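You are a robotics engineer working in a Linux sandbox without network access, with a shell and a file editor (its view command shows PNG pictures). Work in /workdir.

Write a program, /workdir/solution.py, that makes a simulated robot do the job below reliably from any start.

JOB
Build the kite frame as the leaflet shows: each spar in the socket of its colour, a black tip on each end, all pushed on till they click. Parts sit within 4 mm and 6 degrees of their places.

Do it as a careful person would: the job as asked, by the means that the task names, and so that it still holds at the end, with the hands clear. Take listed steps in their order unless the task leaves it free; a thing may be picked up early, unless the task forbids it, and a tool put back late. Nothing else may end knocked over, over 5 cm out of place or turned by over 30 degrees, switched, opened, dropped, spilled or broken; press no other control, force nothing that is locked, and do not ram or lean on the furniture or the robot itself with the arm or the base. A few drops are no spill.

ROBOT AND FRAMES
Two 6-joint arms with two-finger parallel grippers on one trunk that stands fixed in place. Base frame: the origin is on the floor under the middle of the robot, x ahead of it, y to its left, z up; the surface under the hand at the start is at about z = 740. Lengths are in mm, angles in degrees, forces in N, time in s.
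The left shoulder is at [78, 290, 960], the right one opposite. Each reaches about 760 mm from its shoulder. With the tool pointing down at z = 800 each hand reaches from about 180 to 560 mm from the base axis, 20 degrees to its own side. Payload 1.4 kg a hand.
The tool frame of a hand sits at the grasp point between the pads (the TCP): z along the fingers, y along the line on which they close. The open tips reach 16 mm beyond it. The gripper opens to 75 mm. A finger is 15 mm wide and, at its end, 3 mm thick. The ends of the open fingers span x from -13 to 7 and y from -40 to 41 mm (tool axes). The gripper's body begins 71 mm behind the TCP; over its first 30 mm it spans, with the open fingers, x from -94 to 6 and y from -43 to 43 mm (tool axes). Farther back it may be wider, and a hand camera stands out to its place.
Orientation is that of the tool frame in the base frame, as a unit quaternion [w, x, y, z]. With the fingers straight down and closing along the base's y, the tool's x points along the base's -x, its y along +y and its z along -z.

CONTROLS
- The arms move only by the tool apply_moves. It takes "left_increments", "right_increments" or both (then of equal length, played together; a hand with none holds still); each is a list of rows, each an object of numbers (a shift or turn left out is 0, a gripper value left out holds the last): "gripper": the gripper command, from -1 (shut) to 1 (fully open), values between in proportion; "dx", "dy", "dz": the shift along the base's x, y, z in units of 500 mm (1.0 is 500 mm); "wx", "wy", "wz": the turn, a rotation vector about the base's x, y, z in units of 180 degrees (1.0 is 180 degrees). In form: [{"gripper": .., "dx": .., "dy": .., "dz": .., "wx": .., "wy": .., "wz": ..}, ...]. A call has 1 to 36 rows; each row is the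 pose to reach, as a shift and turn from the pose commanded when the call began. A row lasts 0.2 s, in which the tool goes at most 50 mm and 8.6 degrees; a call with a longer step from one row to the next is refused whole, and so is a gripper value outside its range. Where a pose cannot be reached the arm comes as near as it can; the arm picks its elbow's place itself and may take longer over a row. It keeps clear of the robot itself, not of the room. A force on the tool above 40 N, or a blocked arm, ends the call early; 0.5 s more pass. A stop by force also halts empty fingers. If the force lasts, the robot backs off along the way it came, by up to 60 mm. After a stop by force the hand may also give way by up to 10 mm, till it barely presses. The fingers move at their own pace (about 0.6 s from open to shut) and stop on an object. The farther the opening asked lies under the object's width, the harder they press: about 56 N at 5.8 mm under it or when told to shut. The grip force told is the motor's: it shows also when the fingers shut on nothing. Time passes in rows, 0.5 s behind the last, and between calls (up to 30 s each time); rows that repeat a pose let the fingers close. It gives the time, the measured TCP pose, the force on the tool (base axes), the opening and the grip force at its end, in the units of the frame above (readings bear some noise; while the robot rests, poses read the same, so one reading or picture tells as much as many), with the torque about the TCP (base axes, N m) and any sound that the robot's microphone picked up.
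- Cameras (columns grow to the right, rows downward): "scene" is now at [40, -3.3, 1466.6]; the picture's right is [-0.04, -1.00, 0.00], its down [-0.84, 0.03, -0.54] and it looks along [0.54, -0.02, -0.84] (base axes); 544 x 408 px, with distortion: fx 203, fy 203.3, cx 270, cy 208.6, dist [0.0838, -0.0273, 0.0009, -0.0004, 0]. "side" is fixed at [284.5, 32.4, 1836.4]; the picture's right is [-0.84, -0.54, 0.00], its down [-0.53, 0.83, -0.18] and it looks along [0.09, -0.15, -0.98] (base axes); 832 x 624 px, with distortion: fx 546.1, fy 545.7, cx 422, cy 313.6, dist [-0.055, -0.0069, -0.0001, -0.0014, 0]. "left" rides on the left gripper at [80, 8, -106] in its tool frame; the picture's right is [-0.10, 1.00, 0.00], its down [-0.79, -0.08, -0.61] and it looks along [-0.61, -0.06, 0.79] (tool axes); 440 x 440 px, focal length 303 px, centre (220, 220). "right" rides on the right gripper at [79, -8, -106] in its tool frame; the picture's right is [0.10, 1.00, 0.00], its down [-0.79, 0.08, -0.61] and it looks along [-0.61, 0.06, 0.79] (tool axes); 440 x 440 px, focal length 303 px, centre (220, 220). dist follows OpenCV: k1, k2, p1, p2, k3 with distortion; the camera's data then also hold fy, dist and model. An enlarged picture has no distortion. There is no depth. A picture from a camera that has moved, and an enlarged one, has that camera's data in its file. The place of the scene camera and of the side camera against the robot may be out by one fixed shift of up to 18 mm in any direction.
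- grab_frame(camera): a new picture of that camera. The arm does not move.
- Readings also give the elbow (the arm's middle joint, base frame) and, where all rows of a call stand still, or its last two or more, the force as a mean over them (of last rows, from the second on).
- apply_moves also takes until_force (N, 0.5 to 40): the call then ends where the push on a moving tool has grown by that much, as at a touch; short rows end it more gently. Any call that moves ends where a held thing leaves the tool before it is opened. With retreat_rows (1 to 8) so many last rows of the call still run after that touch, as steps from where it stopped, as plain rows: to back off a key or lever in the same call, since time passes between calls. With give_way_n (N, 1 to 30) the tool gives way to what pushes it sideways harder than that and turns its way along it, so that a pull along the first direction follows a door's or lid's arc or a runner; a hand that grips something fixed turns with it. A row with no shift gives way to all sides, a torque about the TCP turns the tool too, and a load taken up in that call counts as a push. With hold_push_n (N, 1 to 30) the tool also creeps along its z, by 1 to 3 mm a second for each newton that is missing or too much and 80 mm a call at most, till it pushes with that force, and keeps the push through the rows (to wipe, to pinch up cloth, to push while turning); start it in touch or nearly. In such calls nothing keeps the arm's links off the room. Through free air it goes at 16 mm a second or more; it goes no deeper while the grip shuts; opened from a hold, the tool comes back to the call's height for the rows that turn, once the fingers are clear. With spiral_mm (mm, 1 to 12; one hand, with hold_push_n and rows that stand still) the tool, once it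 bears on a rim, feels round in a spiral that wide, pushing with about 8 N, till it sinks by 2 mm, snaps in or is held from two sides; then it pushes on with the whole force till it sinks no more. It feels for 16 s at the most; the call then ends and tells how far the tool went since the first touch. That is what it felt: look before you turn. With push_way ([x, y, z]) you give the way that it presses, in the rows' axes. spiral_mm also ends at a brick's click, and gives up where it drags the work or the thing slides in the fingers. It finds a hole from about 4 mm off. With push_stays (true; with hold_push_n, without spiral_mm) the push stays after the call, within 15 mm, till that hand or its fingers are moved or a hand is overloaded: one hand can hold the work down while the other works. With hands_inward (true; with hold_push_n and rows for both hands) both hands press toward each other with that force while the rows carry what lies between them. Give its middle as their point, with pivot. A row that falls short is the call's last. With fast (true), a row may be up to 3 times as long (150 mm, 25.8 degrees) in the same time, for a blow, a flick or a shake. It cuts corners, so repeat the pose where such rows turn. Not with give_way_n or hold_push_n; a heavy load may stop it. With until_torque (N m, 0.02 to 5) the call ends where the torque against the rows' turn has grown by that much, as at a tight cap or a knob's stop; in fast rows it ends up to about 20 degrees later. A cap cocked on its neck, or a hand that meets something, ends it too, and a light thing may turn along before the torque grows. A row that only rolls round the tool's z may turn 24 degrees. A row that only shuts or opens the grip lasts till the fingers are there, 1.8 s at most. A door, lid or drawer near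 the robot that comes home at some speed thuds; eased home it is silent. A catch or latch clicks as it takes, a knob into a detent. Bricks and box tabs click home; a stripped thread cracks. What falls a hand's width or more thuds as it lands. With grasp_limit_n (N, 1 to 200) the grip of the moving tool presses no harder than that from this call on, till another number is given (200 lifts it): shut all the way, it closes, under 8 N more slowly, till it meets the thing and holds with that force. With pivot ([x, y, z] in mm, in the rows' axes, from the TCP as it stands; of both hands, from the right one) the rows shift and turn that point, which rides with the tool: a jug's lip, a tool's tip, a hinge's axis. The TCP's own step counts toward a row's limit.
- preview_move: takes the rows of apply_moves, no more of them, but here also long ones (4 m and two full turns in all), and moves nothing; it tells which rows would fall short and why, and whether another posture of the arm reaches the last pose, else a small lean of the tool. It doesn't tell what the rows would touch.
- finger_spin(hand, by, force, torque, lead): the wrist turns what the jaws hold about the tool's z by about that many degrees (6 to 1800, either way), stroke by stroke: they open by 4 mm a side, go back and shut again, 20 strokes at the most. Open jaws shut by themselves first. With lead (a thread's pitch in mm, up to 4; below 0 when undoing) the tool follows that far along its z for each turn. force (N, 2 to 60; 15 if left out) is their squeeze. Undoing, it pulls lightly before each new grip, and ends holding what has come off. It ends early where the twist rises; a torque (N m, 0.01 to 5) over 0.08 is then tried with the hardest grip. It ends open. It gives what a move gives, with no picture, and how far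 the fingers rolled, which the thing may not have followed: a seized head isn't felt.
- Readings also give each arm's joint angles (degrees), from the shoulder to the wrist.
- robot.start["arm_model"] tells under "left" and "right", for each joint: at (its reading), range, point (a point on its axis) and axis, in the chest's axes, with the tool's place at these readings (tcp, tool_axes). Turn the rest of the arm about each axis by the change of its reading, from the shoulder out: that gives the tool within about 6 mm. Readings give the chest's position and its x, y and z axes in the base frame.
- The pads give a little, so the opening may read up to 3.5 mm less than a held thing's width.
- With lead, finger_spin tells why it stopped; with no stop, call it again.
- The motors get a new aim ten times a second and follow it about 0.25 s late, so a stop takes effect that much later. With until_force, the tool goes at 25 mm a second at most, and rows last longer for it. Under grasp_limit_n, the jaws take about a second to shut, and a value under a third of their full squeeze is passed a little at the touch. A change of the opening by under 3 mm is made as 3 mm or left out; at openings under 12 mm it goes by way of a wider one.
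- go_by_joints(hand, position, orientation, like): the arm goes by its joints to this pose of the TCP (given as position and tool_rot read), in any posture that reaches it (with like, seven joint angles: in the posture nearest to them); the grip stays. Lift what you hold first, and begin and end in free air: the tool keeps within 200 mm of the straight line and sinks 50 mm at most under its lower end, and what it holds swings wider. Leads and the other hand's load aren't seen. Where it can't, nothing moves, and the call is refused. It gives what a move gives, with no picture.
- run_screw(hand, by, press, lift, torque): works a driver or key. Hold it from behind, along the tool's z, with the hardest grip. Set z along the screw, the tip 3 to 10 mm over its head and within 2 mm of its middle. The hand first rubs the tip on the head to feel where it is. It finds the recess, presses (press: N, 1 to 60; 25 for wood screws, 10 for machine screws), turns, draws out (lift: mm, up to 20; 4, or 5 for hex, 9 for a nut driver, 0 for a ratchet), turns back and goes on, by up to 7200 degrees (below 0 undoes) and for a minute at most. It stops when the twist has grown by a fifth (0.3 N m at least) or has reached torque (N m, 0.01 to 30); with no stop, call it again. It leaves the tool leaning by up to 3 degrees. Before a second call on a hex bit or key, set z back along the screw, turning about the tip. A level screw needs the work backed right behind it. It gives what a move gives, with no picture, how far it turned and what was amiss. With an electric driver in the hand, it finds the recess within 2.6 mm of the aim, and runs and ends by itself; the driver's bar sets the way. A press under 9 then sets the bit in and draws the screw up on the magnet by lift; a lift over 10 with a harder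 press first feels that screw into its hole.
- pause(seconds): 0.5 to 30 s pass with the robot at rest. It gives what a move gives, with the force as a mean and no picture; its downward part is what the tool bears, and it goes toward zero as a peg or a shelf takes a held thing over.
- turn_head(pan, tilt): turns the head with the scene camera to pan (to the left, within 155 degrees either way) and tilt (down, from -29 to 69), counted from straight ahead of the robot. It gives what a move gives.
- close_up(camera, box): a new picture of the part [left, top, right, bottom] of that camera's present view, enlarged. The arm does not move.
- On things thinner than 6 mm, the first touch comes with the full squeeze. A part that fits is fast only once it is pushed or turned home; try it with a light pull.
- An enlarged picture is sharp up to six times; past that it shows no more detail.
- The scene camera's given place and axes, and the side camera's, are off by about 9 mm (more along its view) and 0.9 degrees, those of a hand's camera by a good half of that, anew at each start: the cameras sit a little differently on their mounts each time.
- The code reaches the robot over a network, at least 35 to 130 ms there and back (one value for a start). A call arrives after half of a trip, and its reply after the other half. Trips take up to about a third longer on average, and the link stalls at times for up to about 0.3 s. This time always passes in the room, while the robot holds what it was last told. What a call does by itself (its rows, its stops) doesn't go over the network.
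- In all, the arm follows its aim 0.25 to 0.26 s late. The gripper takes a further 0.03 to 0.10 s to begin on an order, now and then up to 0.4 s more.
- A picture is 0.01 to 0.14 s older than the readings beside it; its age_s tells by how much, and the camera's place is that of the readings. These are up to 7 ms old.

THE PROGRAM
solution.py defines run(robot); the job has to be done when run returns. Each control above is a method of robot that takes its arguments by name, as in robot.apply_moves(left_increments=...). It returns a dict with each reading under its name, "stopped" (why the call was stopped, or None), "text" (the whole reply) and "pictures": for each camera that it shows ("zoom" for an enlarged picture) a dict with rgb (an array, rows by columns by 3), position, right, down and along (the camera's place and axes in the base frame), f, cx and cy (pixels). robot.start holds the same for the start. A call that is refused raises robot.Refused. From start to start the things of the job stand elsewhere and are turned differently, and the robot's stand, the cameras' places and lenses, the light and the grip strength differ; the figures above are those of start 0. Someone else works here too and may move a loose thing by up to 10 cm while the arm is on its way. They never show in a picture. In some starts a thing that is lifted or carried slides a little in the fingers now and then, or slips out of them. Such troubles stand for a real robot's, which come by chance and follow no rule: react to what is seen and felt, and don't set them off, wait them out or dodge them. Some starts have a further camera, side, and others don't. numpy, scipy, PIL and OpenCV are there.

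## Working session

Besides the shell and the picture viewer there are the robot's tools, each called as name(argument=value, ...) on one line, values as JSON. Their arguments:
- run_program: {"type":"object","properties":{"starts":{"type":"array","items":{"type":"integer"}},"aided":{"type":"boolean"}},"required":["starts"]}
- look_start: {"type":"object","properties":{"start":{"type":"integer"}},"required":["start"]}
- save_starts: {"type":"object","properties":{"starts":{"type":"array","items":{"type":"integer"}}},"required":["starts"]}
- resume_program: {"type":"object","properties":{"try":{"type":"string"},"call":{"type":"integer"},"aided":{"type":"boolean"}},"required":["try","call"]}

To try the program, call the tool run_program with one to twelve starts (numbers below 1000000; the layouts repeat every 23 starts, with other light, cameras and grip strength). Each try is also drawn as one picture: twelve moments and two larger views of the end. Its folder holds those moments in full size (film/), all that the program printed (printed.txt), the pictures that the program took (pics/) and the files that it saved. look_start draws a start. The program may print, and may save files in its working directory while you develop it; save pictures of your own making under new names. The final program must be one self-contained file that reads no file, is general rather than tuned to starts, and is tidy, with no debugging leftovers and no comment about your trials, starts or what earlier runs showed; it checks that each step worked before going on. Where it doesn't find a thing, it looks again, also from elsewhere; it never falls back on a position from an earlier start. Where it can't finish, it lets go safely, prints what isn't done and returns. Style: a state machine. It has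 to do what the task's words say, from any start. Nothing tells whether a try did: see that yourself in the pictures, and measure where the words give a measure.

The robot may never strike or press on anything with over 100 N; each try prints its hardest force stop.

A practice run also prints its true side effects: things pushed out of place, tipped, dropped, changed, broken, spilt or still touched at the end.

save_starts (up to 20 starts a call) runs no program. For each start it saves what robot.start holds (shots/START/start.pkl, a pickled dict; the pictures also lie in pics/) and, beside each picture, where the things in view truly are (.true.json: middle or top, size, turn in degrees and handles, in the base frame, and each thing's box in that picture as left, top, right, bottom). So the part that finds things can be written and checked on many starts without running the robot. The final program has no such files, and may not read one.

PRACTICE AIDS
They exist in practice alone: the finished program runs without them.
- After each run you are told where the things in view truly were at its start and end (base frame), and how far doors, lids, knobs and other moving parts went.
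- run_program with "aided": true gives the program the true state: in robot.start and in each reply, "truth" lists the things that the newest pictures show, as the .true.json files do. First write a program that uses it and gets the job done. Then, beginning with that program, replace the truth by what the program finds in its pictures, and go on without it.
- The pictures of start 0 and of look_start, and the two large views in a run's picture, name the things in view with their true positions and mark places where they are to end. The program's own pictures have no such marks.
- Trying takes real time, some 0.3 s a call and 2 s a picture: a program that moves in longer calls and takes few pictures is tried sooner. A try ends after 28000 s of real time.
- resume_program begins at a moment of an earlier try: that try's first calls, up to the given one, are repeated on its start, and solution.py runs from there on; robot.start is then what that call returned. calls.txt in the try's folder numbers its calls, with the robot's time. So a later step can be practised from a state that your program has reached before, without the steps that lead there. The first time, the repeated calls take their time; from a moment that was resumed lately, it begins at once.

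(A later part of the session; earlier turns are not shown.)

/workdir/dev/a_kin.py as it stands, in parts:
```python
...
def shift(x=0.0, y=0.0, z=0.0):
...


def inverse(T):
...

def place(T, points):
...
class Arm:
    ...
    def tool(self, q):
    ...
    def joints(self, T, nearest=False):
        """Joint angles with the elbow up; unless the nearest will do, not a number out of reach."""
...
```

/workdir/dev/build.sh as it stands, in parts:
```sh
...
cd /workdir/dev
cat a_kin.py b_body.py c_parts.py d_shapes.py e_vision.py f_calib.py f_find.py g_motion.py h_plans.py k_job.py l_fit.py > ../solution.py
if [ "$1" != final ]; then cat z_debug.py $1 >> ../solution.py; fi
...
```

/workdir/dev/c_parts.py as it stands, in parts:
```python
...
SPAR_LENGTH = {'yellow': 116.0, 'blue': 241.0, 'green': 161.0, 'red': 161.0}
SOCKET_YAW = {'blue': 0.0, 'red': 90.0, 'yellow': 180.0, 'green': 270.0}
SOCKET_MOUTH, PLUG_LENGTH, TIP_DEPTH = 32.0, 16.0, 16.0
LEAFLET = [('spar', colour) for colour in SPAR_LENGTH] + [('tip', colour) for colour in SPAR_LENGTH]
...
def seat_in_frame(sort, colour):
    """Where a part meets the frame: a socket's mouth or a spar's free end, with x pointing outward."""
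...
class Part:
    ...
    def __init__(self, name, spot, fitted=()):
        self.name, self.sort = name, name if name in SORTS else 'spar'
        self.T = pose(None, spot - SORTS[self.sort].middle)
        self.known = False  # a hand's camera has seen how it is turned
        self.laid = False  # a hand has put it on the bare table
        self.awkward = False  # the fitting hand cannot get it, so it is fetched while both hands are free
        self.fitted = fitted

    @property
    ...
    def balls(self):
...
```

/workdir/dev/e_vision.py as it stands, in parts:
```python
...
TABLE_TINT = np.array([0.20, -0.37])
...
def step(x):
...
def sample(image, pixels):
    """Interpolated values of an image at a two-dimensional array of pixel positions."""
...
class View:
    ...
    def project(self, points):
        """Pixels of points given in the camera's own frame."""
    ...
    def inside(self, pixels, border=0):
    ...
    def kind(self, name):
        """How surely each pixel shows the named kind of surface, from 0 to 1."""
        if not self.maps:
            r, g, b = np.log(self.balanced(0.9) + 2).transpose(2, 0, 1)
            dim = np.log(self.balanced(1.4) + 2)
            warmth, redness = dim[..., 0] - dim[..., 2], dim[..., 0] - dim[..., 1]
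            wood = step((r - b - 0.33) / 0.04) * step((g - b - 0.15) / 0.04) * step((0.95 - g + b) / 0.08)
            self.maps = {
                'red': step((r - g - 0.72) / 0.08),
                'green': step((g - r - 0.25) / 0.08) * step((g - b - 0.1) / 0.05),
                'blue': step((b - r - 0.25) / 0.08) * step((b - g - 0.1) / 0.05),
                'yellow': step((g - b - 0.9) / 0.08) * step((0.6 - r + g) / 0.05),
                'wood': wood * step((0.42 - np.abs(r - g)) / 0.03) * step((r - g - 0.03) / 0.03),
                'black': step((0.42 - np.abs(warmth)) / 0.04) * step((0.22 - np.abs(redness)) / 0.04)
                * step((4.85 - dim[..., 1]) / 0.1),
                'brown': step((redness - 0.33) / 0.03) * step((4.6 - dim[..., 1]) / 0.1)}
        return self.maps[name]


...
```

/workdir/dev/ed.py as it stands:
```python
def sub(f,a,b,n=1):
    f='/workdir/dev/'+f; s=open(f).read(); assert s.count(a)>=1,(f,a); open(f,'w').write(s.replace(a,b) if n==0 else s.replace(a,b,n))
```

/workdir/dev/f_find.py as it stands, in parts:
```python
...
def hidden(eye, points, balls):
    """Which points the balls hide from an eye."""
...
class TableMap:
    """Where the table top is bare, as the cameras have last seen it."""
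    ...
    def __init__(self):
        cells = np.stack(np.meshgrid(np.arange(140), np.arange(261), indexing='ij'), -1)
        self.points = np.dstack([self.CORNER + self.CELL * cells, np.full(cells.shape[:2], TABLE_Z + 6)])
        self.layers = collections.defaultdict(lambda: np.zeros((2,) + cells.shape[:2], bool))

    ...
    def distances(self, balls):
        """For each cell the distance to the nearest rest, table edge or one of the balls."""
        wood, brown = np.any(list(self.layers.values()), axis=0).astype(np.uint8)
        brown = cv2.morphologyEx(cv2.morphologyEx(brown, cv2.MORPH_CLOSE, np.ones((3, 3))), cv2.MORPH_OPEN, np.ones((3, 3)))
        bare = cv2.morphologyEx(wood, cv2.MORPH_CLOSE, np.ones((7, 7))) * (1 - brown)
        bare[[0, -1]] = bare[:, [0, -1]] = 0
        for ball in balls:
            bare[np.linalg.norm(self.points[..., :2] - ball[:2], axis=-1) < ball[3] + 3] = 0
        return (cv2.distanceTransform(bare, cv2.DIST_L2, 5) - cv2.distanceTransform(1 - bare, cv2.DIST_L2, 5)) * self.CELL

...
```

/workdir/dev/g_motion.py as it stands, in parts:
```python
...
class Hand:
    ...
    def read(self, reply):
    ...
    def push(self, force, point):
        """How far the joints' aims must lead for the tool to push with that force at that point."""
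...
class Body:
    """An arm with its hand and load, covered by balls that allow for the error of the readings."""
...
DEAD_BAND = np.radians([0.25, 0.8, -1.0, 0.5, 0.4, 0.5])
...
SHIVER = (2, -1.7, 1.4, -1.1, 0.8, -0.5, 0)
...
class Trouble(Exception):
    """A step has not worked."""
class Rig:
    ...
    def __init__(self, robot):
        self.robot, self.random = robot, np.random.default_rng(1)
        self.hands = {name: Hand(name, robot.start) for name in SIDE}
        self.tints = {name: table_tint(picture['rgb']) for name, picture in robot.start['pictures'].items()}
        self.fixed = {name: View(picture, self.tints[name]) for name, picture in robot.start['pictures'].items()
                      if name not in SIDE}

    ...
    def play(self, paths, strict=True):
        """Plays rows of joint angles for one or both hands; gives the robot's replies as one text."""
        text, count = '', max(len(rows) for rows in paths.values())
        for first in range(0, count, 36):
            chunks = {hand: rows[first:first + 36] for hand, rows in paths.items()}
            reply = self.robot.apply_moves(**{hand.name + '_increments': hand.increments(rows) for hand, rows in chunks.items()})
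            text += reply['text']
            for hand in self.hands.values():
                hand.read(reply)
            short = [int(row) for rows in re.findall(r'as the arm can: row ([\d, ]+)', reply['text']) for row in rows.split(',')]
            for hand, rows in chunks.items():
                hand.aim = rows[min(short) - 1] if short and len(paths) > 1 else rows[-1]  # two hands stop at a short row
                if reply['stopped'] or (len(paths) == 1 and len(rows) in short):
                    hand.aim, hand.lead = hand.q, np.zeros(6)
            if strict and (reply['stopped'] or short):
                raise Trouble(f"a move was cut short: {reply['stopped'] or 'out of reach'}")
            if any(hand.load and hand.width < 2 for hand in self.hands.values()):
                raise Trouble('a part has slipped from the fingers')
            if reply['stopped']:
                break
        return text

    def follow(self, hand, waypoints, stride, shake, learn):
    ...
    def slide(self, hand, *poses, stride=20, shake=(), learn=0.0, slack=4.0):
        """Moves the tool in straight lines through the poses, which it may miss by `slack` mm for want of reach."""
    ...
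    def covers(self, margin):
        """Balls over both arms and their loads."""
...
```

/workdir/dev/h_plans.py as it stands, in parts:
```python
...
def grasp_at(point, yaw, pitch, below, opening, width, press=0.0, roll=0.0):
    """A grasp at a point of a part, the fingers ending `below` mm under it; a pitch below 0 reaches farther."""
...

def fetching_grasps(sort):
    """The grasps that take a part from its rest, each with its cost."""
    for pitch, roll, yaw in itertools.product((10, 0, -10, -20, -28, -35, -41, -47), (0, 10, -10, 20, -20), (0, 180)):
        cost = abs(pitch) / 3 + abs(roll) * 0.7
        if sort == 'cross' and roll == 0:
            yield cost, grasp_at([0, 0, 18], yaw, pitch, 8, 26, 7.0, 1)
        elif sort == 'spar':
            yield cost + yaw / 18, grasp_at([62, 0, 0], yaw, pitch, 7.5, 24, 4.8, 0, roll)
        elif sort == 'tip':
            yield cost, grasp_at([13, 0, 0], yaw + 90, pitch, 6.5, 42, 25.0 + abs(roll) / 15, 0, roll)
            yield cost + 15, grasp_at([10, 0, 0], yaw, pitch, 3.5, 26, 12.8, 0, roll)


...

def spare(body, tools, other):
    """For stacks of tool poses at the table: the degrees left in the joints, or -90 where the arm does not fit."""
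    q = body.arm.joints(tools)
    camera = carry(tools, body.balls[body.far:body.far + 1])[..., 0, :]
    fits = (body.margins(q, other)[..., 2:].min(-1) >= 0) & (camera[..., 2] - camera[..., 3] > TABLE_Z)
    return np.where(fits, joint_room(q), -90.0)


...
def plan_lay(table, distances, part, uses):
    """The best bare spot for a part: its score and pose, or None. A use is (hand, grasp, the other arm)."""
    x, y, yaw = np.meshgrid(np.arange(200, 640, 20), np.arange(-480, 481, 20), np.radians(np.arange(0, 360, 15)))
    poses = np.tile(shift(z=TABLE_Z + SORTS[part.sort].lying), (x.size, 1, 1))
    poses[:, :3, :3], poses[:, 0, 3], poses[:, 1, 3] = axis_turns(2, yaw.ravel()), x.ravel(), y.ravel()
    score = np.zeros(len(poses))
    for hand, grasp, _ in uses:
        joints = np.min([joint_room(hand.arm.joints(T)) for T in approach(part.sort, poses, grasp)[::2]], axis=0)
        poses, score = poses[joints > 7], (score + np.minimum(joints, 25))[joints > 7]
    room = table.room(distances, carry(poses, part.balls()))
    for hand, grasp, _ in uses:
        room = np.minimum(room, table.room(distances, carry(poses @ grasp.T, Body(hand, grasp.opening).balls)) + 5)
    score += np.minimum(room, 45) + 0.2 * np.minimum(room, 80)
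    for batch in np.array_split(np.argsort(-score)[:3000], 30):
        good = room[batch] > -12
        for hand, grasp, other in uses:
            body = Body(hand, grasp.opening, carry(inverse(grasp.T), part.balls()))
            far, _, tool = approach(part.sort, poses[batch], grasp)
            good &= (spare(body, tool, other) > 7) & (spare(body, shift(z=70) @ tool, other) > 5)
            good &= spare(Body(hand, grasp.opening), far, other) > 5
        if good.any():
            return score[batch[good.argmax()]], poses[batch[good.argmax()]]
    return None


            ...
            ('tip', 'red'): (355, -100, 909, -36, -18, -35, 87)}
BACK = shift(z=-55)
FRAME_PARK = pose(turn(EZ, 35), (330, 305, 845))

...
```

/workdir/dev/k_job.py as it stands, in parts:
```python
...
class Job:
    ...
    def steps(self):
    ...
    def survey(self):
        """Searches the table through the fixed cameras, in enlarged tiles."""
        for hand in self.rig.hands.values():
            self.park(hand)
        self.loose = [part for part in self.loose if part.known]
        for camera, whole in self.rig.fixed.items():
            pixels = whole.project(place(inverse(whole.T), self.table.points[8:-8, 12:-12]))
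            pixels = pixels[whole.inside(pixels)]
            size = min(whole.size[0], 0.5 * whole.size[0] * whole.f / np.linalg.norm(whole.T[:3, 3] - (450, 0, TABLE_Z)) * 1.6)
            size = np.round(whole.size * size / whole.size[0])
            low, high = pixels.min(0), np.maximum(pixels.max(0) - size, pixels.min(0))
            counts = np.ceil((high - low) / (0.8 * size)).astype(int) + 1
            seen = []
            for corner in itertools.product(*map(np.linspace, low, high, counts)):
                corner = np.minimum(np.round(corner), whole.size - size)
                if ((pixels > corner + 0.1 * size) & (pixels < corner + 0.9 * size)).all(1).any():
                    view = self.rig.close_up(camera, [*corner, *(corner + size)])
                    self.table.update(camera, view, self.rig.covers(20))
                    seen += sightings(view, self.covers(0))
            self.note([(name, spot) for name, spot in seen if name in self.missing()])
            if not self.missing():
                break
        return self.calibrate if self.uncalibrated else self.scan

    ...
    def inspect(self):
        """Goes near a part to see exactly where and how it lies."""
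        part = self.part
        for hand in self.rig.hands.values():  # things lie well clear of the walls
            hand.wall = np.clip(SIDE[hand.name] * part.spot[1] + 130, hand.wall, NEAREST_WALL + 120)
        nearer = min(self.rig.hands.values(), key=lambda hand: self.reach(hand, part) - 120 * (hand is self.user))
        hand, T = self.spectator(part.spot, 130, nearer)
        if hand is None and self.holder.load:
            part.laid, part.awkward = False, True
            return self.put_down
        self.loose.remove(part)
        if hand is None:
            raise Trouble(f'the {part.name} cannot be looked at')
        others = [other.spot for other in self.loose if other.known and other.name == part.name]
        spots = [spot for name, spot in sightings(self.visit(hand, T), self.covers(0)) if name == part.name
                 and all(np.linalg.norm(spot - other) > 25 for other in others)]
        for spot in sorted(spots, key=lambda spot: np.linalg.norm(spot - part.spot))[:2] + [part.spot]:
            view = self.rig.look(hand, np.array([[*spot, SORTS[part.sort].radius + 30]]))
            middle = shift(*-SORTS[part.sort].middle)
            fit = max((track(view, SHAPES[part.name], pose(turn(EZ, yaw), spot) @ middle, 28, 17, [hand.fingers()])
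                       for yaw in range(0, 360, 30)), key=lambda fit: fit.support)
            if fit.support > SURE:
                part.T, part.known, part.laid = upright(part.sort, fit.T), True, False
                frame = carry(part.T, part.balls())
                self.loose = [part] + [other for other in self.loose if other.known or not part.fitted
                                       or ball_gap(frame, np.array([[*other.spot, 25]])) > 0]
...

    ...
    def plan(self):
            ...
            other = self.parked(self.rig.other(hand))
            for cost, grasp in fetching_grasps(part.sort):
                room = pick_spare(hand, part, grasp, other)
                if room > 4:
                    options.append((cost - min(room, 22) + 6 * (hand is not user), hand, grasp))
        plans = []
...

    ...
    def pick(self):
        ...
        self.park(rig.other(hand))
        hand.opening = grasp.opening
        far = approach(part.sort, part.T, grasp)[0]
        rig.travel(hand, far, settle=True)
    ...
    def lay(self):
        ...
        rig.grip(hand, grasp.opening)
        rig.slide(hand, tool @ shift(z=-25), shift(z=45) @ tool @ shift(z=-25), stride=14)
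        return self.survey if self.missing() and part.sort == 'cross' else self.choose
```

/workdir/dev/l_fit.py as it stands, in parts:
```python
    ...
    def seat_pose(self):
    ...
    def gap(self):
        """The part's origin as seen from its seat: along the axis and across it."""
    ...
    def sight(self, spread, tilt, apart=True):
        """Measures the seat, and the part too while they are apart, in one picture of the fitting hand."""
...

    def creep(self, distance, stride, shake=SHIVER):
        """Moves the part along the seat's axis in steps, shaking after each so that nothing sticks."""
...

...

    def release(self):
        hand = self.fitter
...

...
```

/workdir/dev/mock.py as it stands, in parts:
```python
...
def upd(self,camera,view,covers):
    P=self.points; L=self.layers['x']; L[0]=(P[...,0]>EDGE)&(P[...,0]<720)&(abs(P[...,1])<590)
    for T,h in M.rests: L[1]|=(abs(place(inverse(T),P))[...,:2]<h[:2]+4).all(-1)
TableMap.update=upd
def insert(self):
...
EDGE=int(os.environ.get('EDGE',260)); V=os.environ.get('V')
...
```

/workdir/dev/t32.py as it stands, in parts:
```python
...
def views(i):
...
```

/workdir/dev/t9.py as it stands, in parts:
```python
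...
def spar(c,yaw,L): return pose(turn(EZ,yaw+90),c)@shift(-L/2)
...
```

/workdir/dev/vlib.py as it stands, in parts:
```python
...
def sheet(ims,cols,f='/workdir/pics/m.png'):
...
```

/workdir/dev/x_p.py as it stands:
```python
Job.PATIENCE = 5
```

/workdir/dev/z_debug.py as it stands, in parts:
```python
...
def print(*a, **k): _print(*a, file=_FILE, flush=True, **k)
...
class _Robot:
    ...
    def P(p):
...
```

View /workdir/pics/m.png

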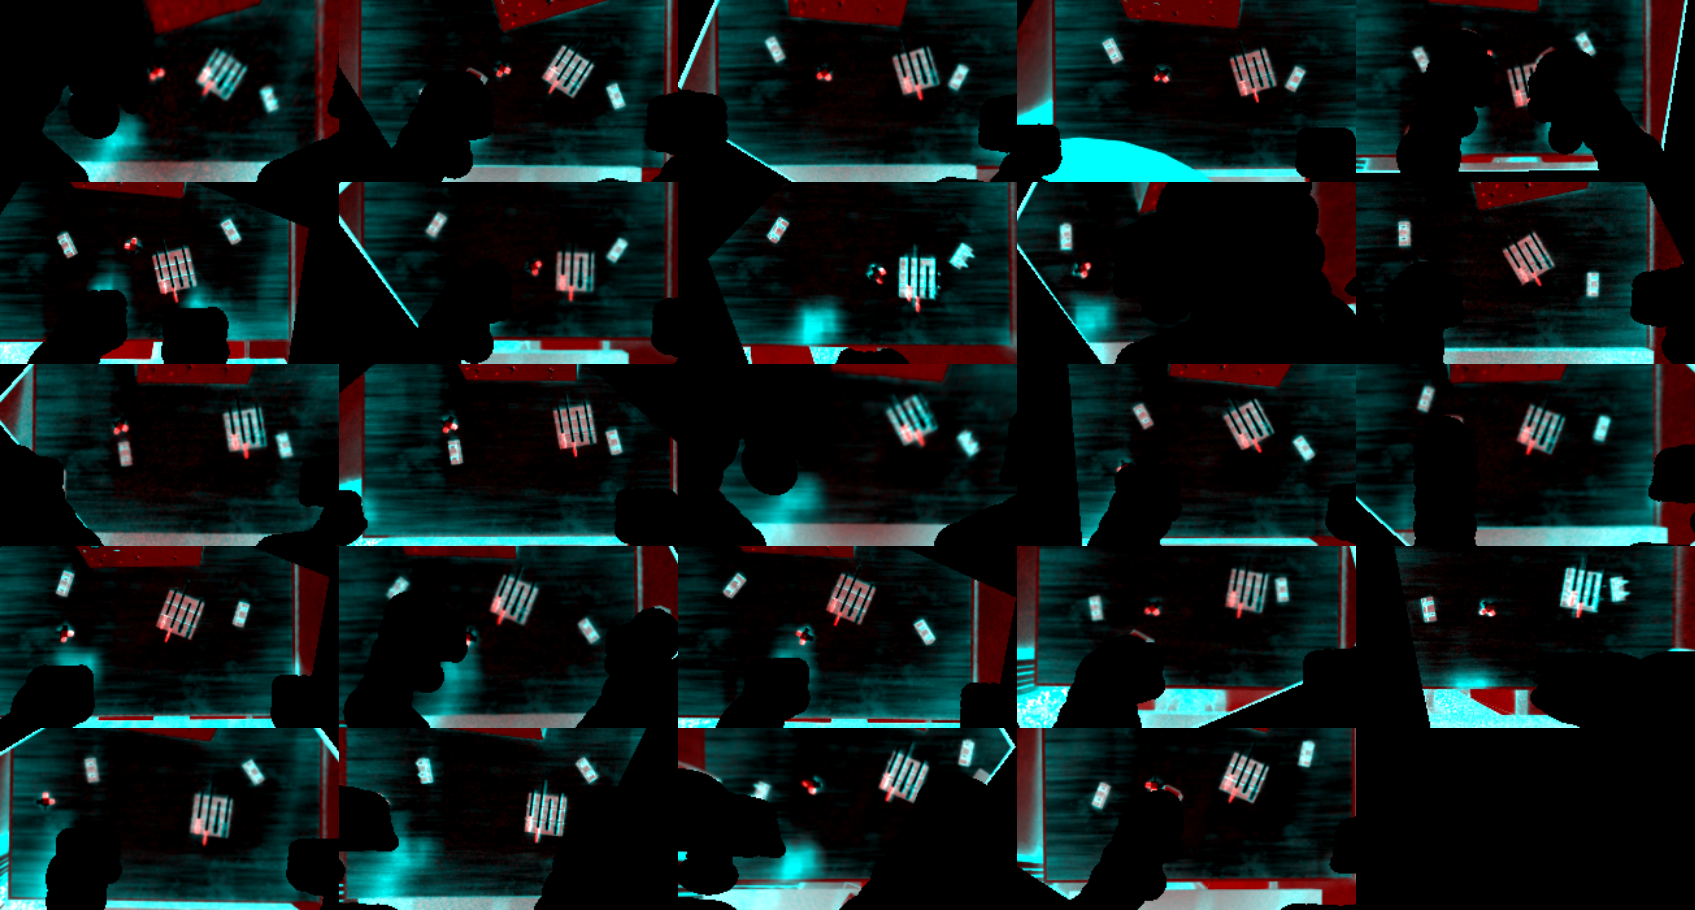

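```bash
cd /workdir/dev; export OMP_NUM_THREADS=1; python3 - <<'E'
from ed import sub
sub('e_vision.py',"""                'brown': step(""","""                'table': step((TABLE_TINT.sum() + 0.085 - 2 * redness + warmth) / 0.02) * step((warmth - 0.3) / 0.04),
                'brown': step(""")
s=open('f_find.py').read(); a=s.index("        self.layers = coll"); b=s.index("        bare[[0, -1]]")
open('f_find.py','w').write(s[:a]+'''        self.layers = collections.defaultdict(lambda: np.zeros(cells.shape[:2], int))  # 1 bare, -1 taken, 0 unseen

    def update(self, camera, view, covers):
        pixels = view.project(place(inverse(view.T), self.points))
        seen = view.inside(pixels) & ~hidden(view.T[:3, 3], self.points, covers)
        self.layers[camera][seen] = np.where(sample(view.kind('table'), pixels) > 0.5, 1, -1)[seen]

    def distances(self, balls):
        """For each cell the distance to the nearest rest, table edge or one of the balls."""
        layers = np.array(list(self.layers.values()))
        bare = ((layers.min(0) >= 0) & (layers.max(0) > 0)).astype(np.uint8)
        bare = cv2.morphologyEx(cv2.medianBlur(bare, 3), cv2.MORPH_OPEN, np.ones((5, 5)))
'''+s[b:])
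s=open('mock.py').read(); a=s.index("    P=self.points; L="); b=s.index("TableMap.update=upd")
open('mock.py','w').write(s[:a]+'''    P=self.points; L=self.layers['x']; L[:]=np.where((P[...,0]>EDGE)&(P[...,0]<720)&(abs(P[...,1])<490),1,-1)
    for T,h in M.rests: L[(abs(place(inverse(T),P))[...,:2]<h[:2]+4).all(-1)]=-1
'''+s[b:])
E
cd ..; cat > dev/t33.py <<'E'
exec(open('/workdir/dev/t32.py').read().split("if __name__")[0]); ims=[]
for i in range(23):
    tm=TableMap()
    for c,v,cov in views(i): tm.update(c,v,cov)
    d=tm.distances(np.zeros((0,4))); L=np.array(list(tm.layers.values())); im=np.dstack([(L.min(0)<0)*200,(d>0)*(90+d.clip(0,100)),0*d]).astype(np.uint8)
    ims.append(cv2.resize(im[::-1,::-1],None,fx=1.3,fy=1.3))
sheet(ims,5)
E
python3 dev/t33.py
```

```text
(no output)
```

View /workdir/pics/m.png

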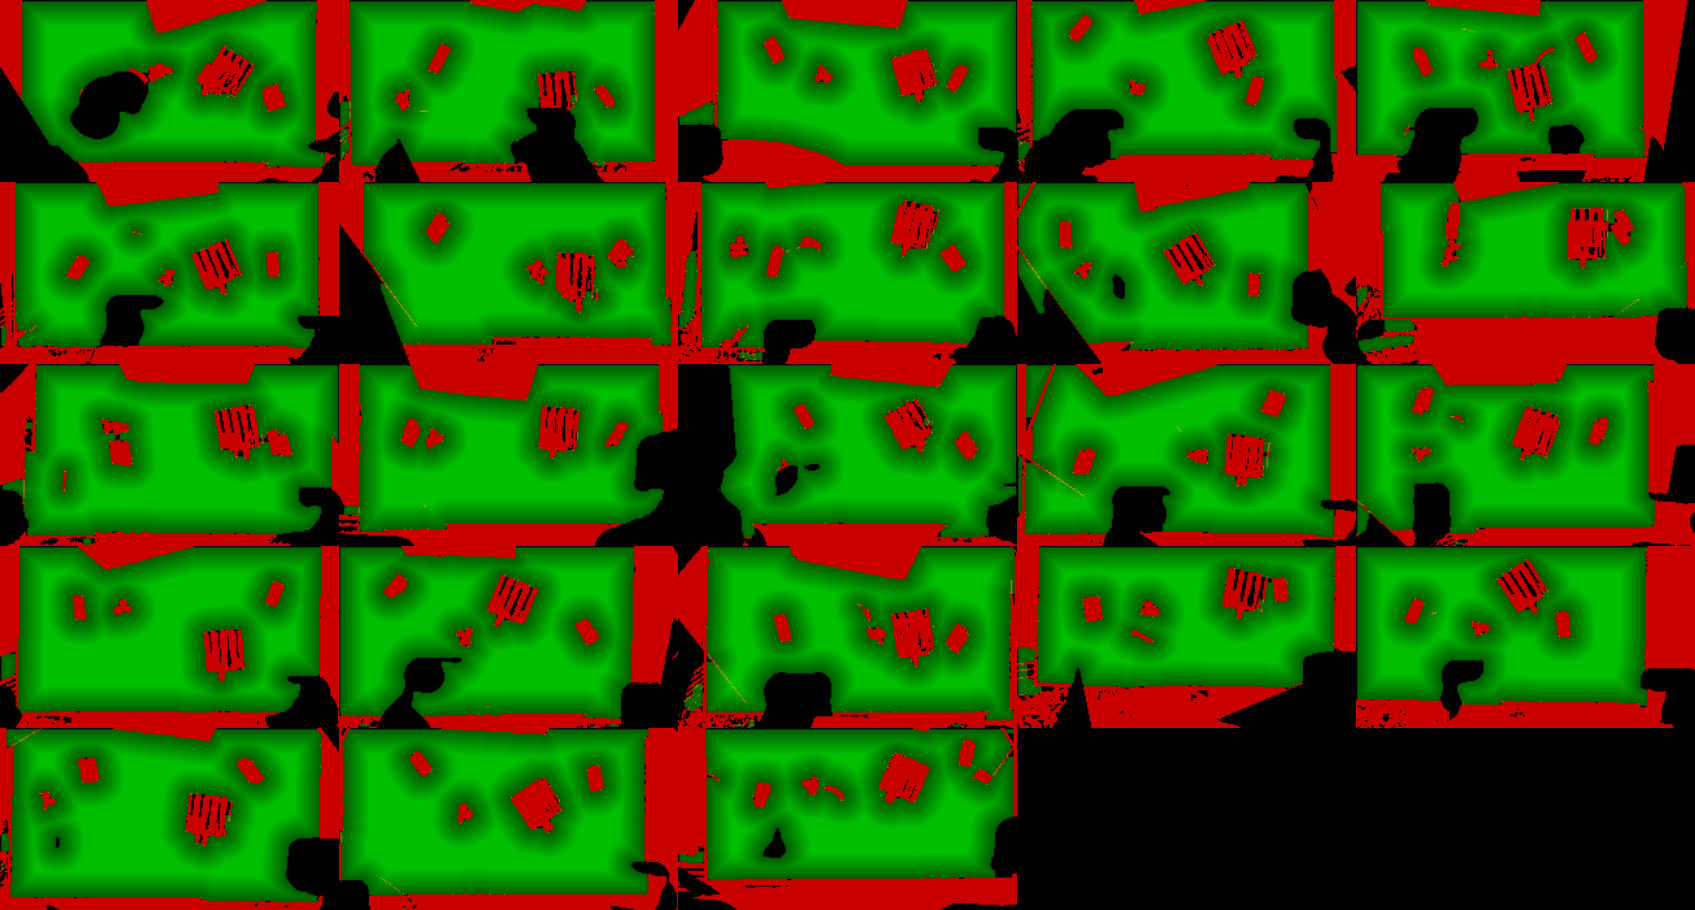

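```bash
cd /workdir/dev; export OMP_NUM_THREADS=1 OPENBLAS_NUM_THREADS=1; python3 - <<'E'
from ed import sub
sub('k_job.py',"self.rig.covers(20))","self.rig.covers(30))",0); sub('k_job.py',"rig.covers(20))","rig.covers(30))",0)
sub('c_parts.py',"TIP_DEPTH = 32.0, 16.0, 16.0","TIP_DEPTH = 32.0, 16.0, 12.0")
sub('c_parts.py',"SOCKET_YAW =","BETWEEN_RIBS = {'yellow': 57.0, 'blue': 56.0, 'green': 69.0, 'red': 69.0}  # where its rest leaves a spar free\nSOCKET_YAW =")
sub('h_plans.py','''def fetching_grasps(sort):
    """The grasps that take a part from its rest, each with its cost."""
''','''def fetching_grasps(name, aside):
    """The grasps that take a part from its rest, each with its cost; `aside` shifts them along a spar."""
''')
sub('h_plans.py',"if sort == 'cross' and roll == 0:","if name == 'cross' and roll == 0:")
sub('h_plans.py',"""        elif sort == 'spar':
            yield cost + yaw / 18, grasp_at([62, 0, 0], yaw""","""        elif name in SPAR_LENGTH:
            yield cost + yaw / 18, grasp_at([BETWEEN_RIBS[name] + aside + (3 if yaw else -3), 0, 0], yaw""")
sub('h_plans.py',"elif sort == 'tip':\n            yield","elif name == 'tip':\n            yield")
sub('k_job.py',"            for cost, grasp in fetching_grasps(part.sort):","            for cost, grasp in fetching_grasps(part.name, (0, -5, 5)[part.fumbles % 3]):")
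sub('k_job.py',"options.append((cost - min(room, 22) + 6 * (hand is not user), hand, grasp))","""cost += 6 * (hand is not user) + 5 * min(part.fumbles, 3) * self.rig.random.normal()
                    options.append((cost - min(room, 22), hand, grasp))""")
sub('c_parts.py',"        self.fitted = fitted\n","        self.fumbles = 0  # picks that have failed; after them other grasps are tried\n        self.fitted = fitted\n")
sub('k_job.py',"        hand.opening = grasp.opening\n        far =","        hand.opening, part.fumbles = grasp.opening, part.fumbles + 1\n        far =")
sub('k_job.py',"        self.loose.remove(part)\n        hand.load, hand.load_pose","        self.loose.remove(part)\n        part.fumbles = 0\n        hand.load, hand.load_pose")
sub('h_plans.py',"def spare(body","""def way_back(T):
    \"\"\"From a tool pose at the table, with open fingers: off the part, then up.\"\"\"
    return T @ shift(z=-25), shift(z=45) @ T @ shift(z=-25)


def spare(body""")
sub('h_plans.py',"            good &= spare(Body(hand, grasp.opening), far, other) > 5\n","""            for T in (far, *way_back(tool)):
                good &= spare(Body(hand, grasp.opening), T, other) > 4
""")
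sub('k_job.py',"rig.slide(hand, tool @ shift(z=-25), shift(z=45) @ tool @ shift(z=-25), stride=14)","rig.slide(hand, *way_back(tool), stride=14)")
sub('g_motion.py',"EASE =","TREMOR = (1.3, -1.3, 1, -0.7, 0)  # gentle enough for the end of a long spar\nEASE =")
sub('g_motion.py',"        self.robot, self.random = robot, np.random.default_rng(1)\n","        self.robot, self.random, self.heard = robot, np.random.default_rng(1), collections.Counter()\n")
sub('g_motion.py','''gives the robot's replies as one text."""
        text, count = '', max''','''tells whether all of them were reached."""
        whole, count = True, max''')
sub('g_motion.py',"            text += reply['text']\n","            self.heard.update(re.findall(r'snap|click|pop', ' '.join(re.findall(r'heard: .*', reply['text']))))\n")
sub('g_motion.py',"""            if strict and (reply['stopped'] or short):
""","""            whole &= not (reply['stopped'] or short)
            if strict and not whole:
""")
sub('g_motion.py',"        return text\n","        return whole\n")
sub('h_plans.py',"BACK = shift(z=-55)\n","""Seating = collections.namedtuple('Seating', 'depth forces shake')
SEATING = {'spar': Seating(PLUG_LENGTH, (19, 23, 26), SHIVER), 'tip': Seating(TIP_DEPTH, (23, 25, 27), TREMOR)}
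BACK = shift(z=-55)
""")
s=open('l_fit.py').read(); a=s.index("    def creep("); b=s.index("    def release(")
open('l_fit.py','w').write(s[:a]+'''    def creep(self, distance, stride, shaking=True):
        """Moves the part along the seat's axis in steps, shaking after each so that nothing sticks."""
        hand, count = self.fitter, int(np.ceil(abs(distance) / stride))
        start, way = hand.arm.tool(hand.aim), self.seat_pose()[:3, 0]
        shake = (0, *SEATING[hand.load.sort].shake * shaking)
        aims = [hand.arm.joints(shift(*(way * distance * (i + 1) / count)) @ start, nearest=True) for i in range(count)]
        self.rig.play({hand: [aim + size * DEAD_BAND for aim in aims for size in shake]}, strict=False)

    def insert(self):
        """Slides the part in without force; it has to stop at the seat's depth, and to be seen on its axis."""
        depth = SEATING[self.fitter.load.sort].depth
        self.rig.heard.clear()
        self.creep(-self.gap()[0] - 11, 3, shaking=False)
        print('crossed', self.gap())
        self.creep(-12, 6)
        print('in', self.gap())
        if -depth - 5 < self.gap()[0] < -depth / 2:
            self.sight(14, 4, apart=False)
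            print('seen', self.gap())
            if np.hypot(*self.gap()[1:]) < 5:
                return self.press
        self.misses += 1
        if self.misses % 5 == 0:
            raise Trouble('the part does not find its seat')
        self.creep(34, 17)
        return self.align

    def press(self):
        """Both hands push toward each other, harder each time, until all that was loose has clicked."""
        holder, fitter, step, heard = self.holder, self.fitter, self.steps[0], self.rig.heard
        for force in SEATING[step[0]].forces:
            seat, part = holder.T @ holder.load_pose @ seat_in_frame(*step), fitter.T @ fitter.load_pose
            rise, rest = np.linspace(0, 1, 3 + force // 3), {hand: hand.aim for hand in (holder, fitter)}
            ramp = np.concatenate([rise[1:-1], rise[::-1]])[:, None]
            if not self.rig.play({holder: holder.aim + ramp * holder.push(force * seat[:3, 0], seat[:3, 3]),
                                  fitter: fitter.aim + ramp * fitter.push(-force * part[:3, 0], part[:3, 3])}, strict=False):
                self.rig.play({hand: np.linspace(hand.aim, rest[hand], len(rise))[1:] for hand in rest}, strict=False)
            print('press', force, self.gap(), dict(heard))
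            if heard['snap'] + heard['click'] > heard['pop']:
                break
        return self.test

    def test(self):
        """Draws the fitting hand back a little: a part that is fast takes the frame along."""
        before = self.gap()[0]
        self.creep(27, 14)
        print('pull', self.gap())
        if self.gap()[0] - before > 8:
            raise Trouble('the part is not fast')
        self.creep(-18, 18)
        return self.release

'''+s[b:])
E
./build.sh x_p.py; cd ..; (python3 dev/mock.py 0 3 9 14 > /tmp/a.txt 2>&1 &  python3 dev/mock.py 18 19 22 > /tmp/b.txt 2>&1; wait); cat /tmp/a.txt /tmp/b.txt | grep -v closed | cut -c1-120
```

```text
1692 ../solution.py
The kite frame is built.
0 250 calls 131 pics 2413 rows 17s L:tip/0 (411,-11)r81 L:tip/0 (409,66)r53 L:cro/20 (480,220)r86 L:cro R:yel/0 (327,-20
The kite frame is built.
3 249 calls 128 pics 2398 rows 17s L:tip/34 (371,-47)r96 L:tip/45 (353,-123)r57 L:cro/0 (480,280)r175 L:cro R:yel/28 (33
The kite frame is built.
9 237 calls 127 pics 2297 rows 17s L:tip/28 (400,-127)r90 L:tip/35 (351,33)r76 L:cro R:yel/20 (367,-266)r94 R:yel R:blu/
The kite frame is built.
14 254 calls 134 pics 2492 rows 19s L:tip/28 (351,-166)r76 R:red/22 (354,-283)r74 L:tip/41 (353,-237)r6 L:cro/0 (460,340
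The kite frame is built.
18 248 calls 132 pics 2394 rows 18s L:tip/10 (389,-9)r116 L:tip/20 (353,-103)r76 L:cro/20 (440,120)r93 L:cro R:yel/20 (3
The kite frame is built.
19 251 calls 128 pics 2475 rows 18s L:tip/10 (369,11)r96 R:red/47 (414,-263)r85 L:tip/20 (343,-167)r71 L:cro/10 (400,220
The kite frame is built.
22 250 calls 127 pics 2417 rows 18s L:tip/10 (369,11)r96 L:tip/20 (343,-167)r71 L:cro/10 (440,160)r121 L:cro R:yel/20 (3
```

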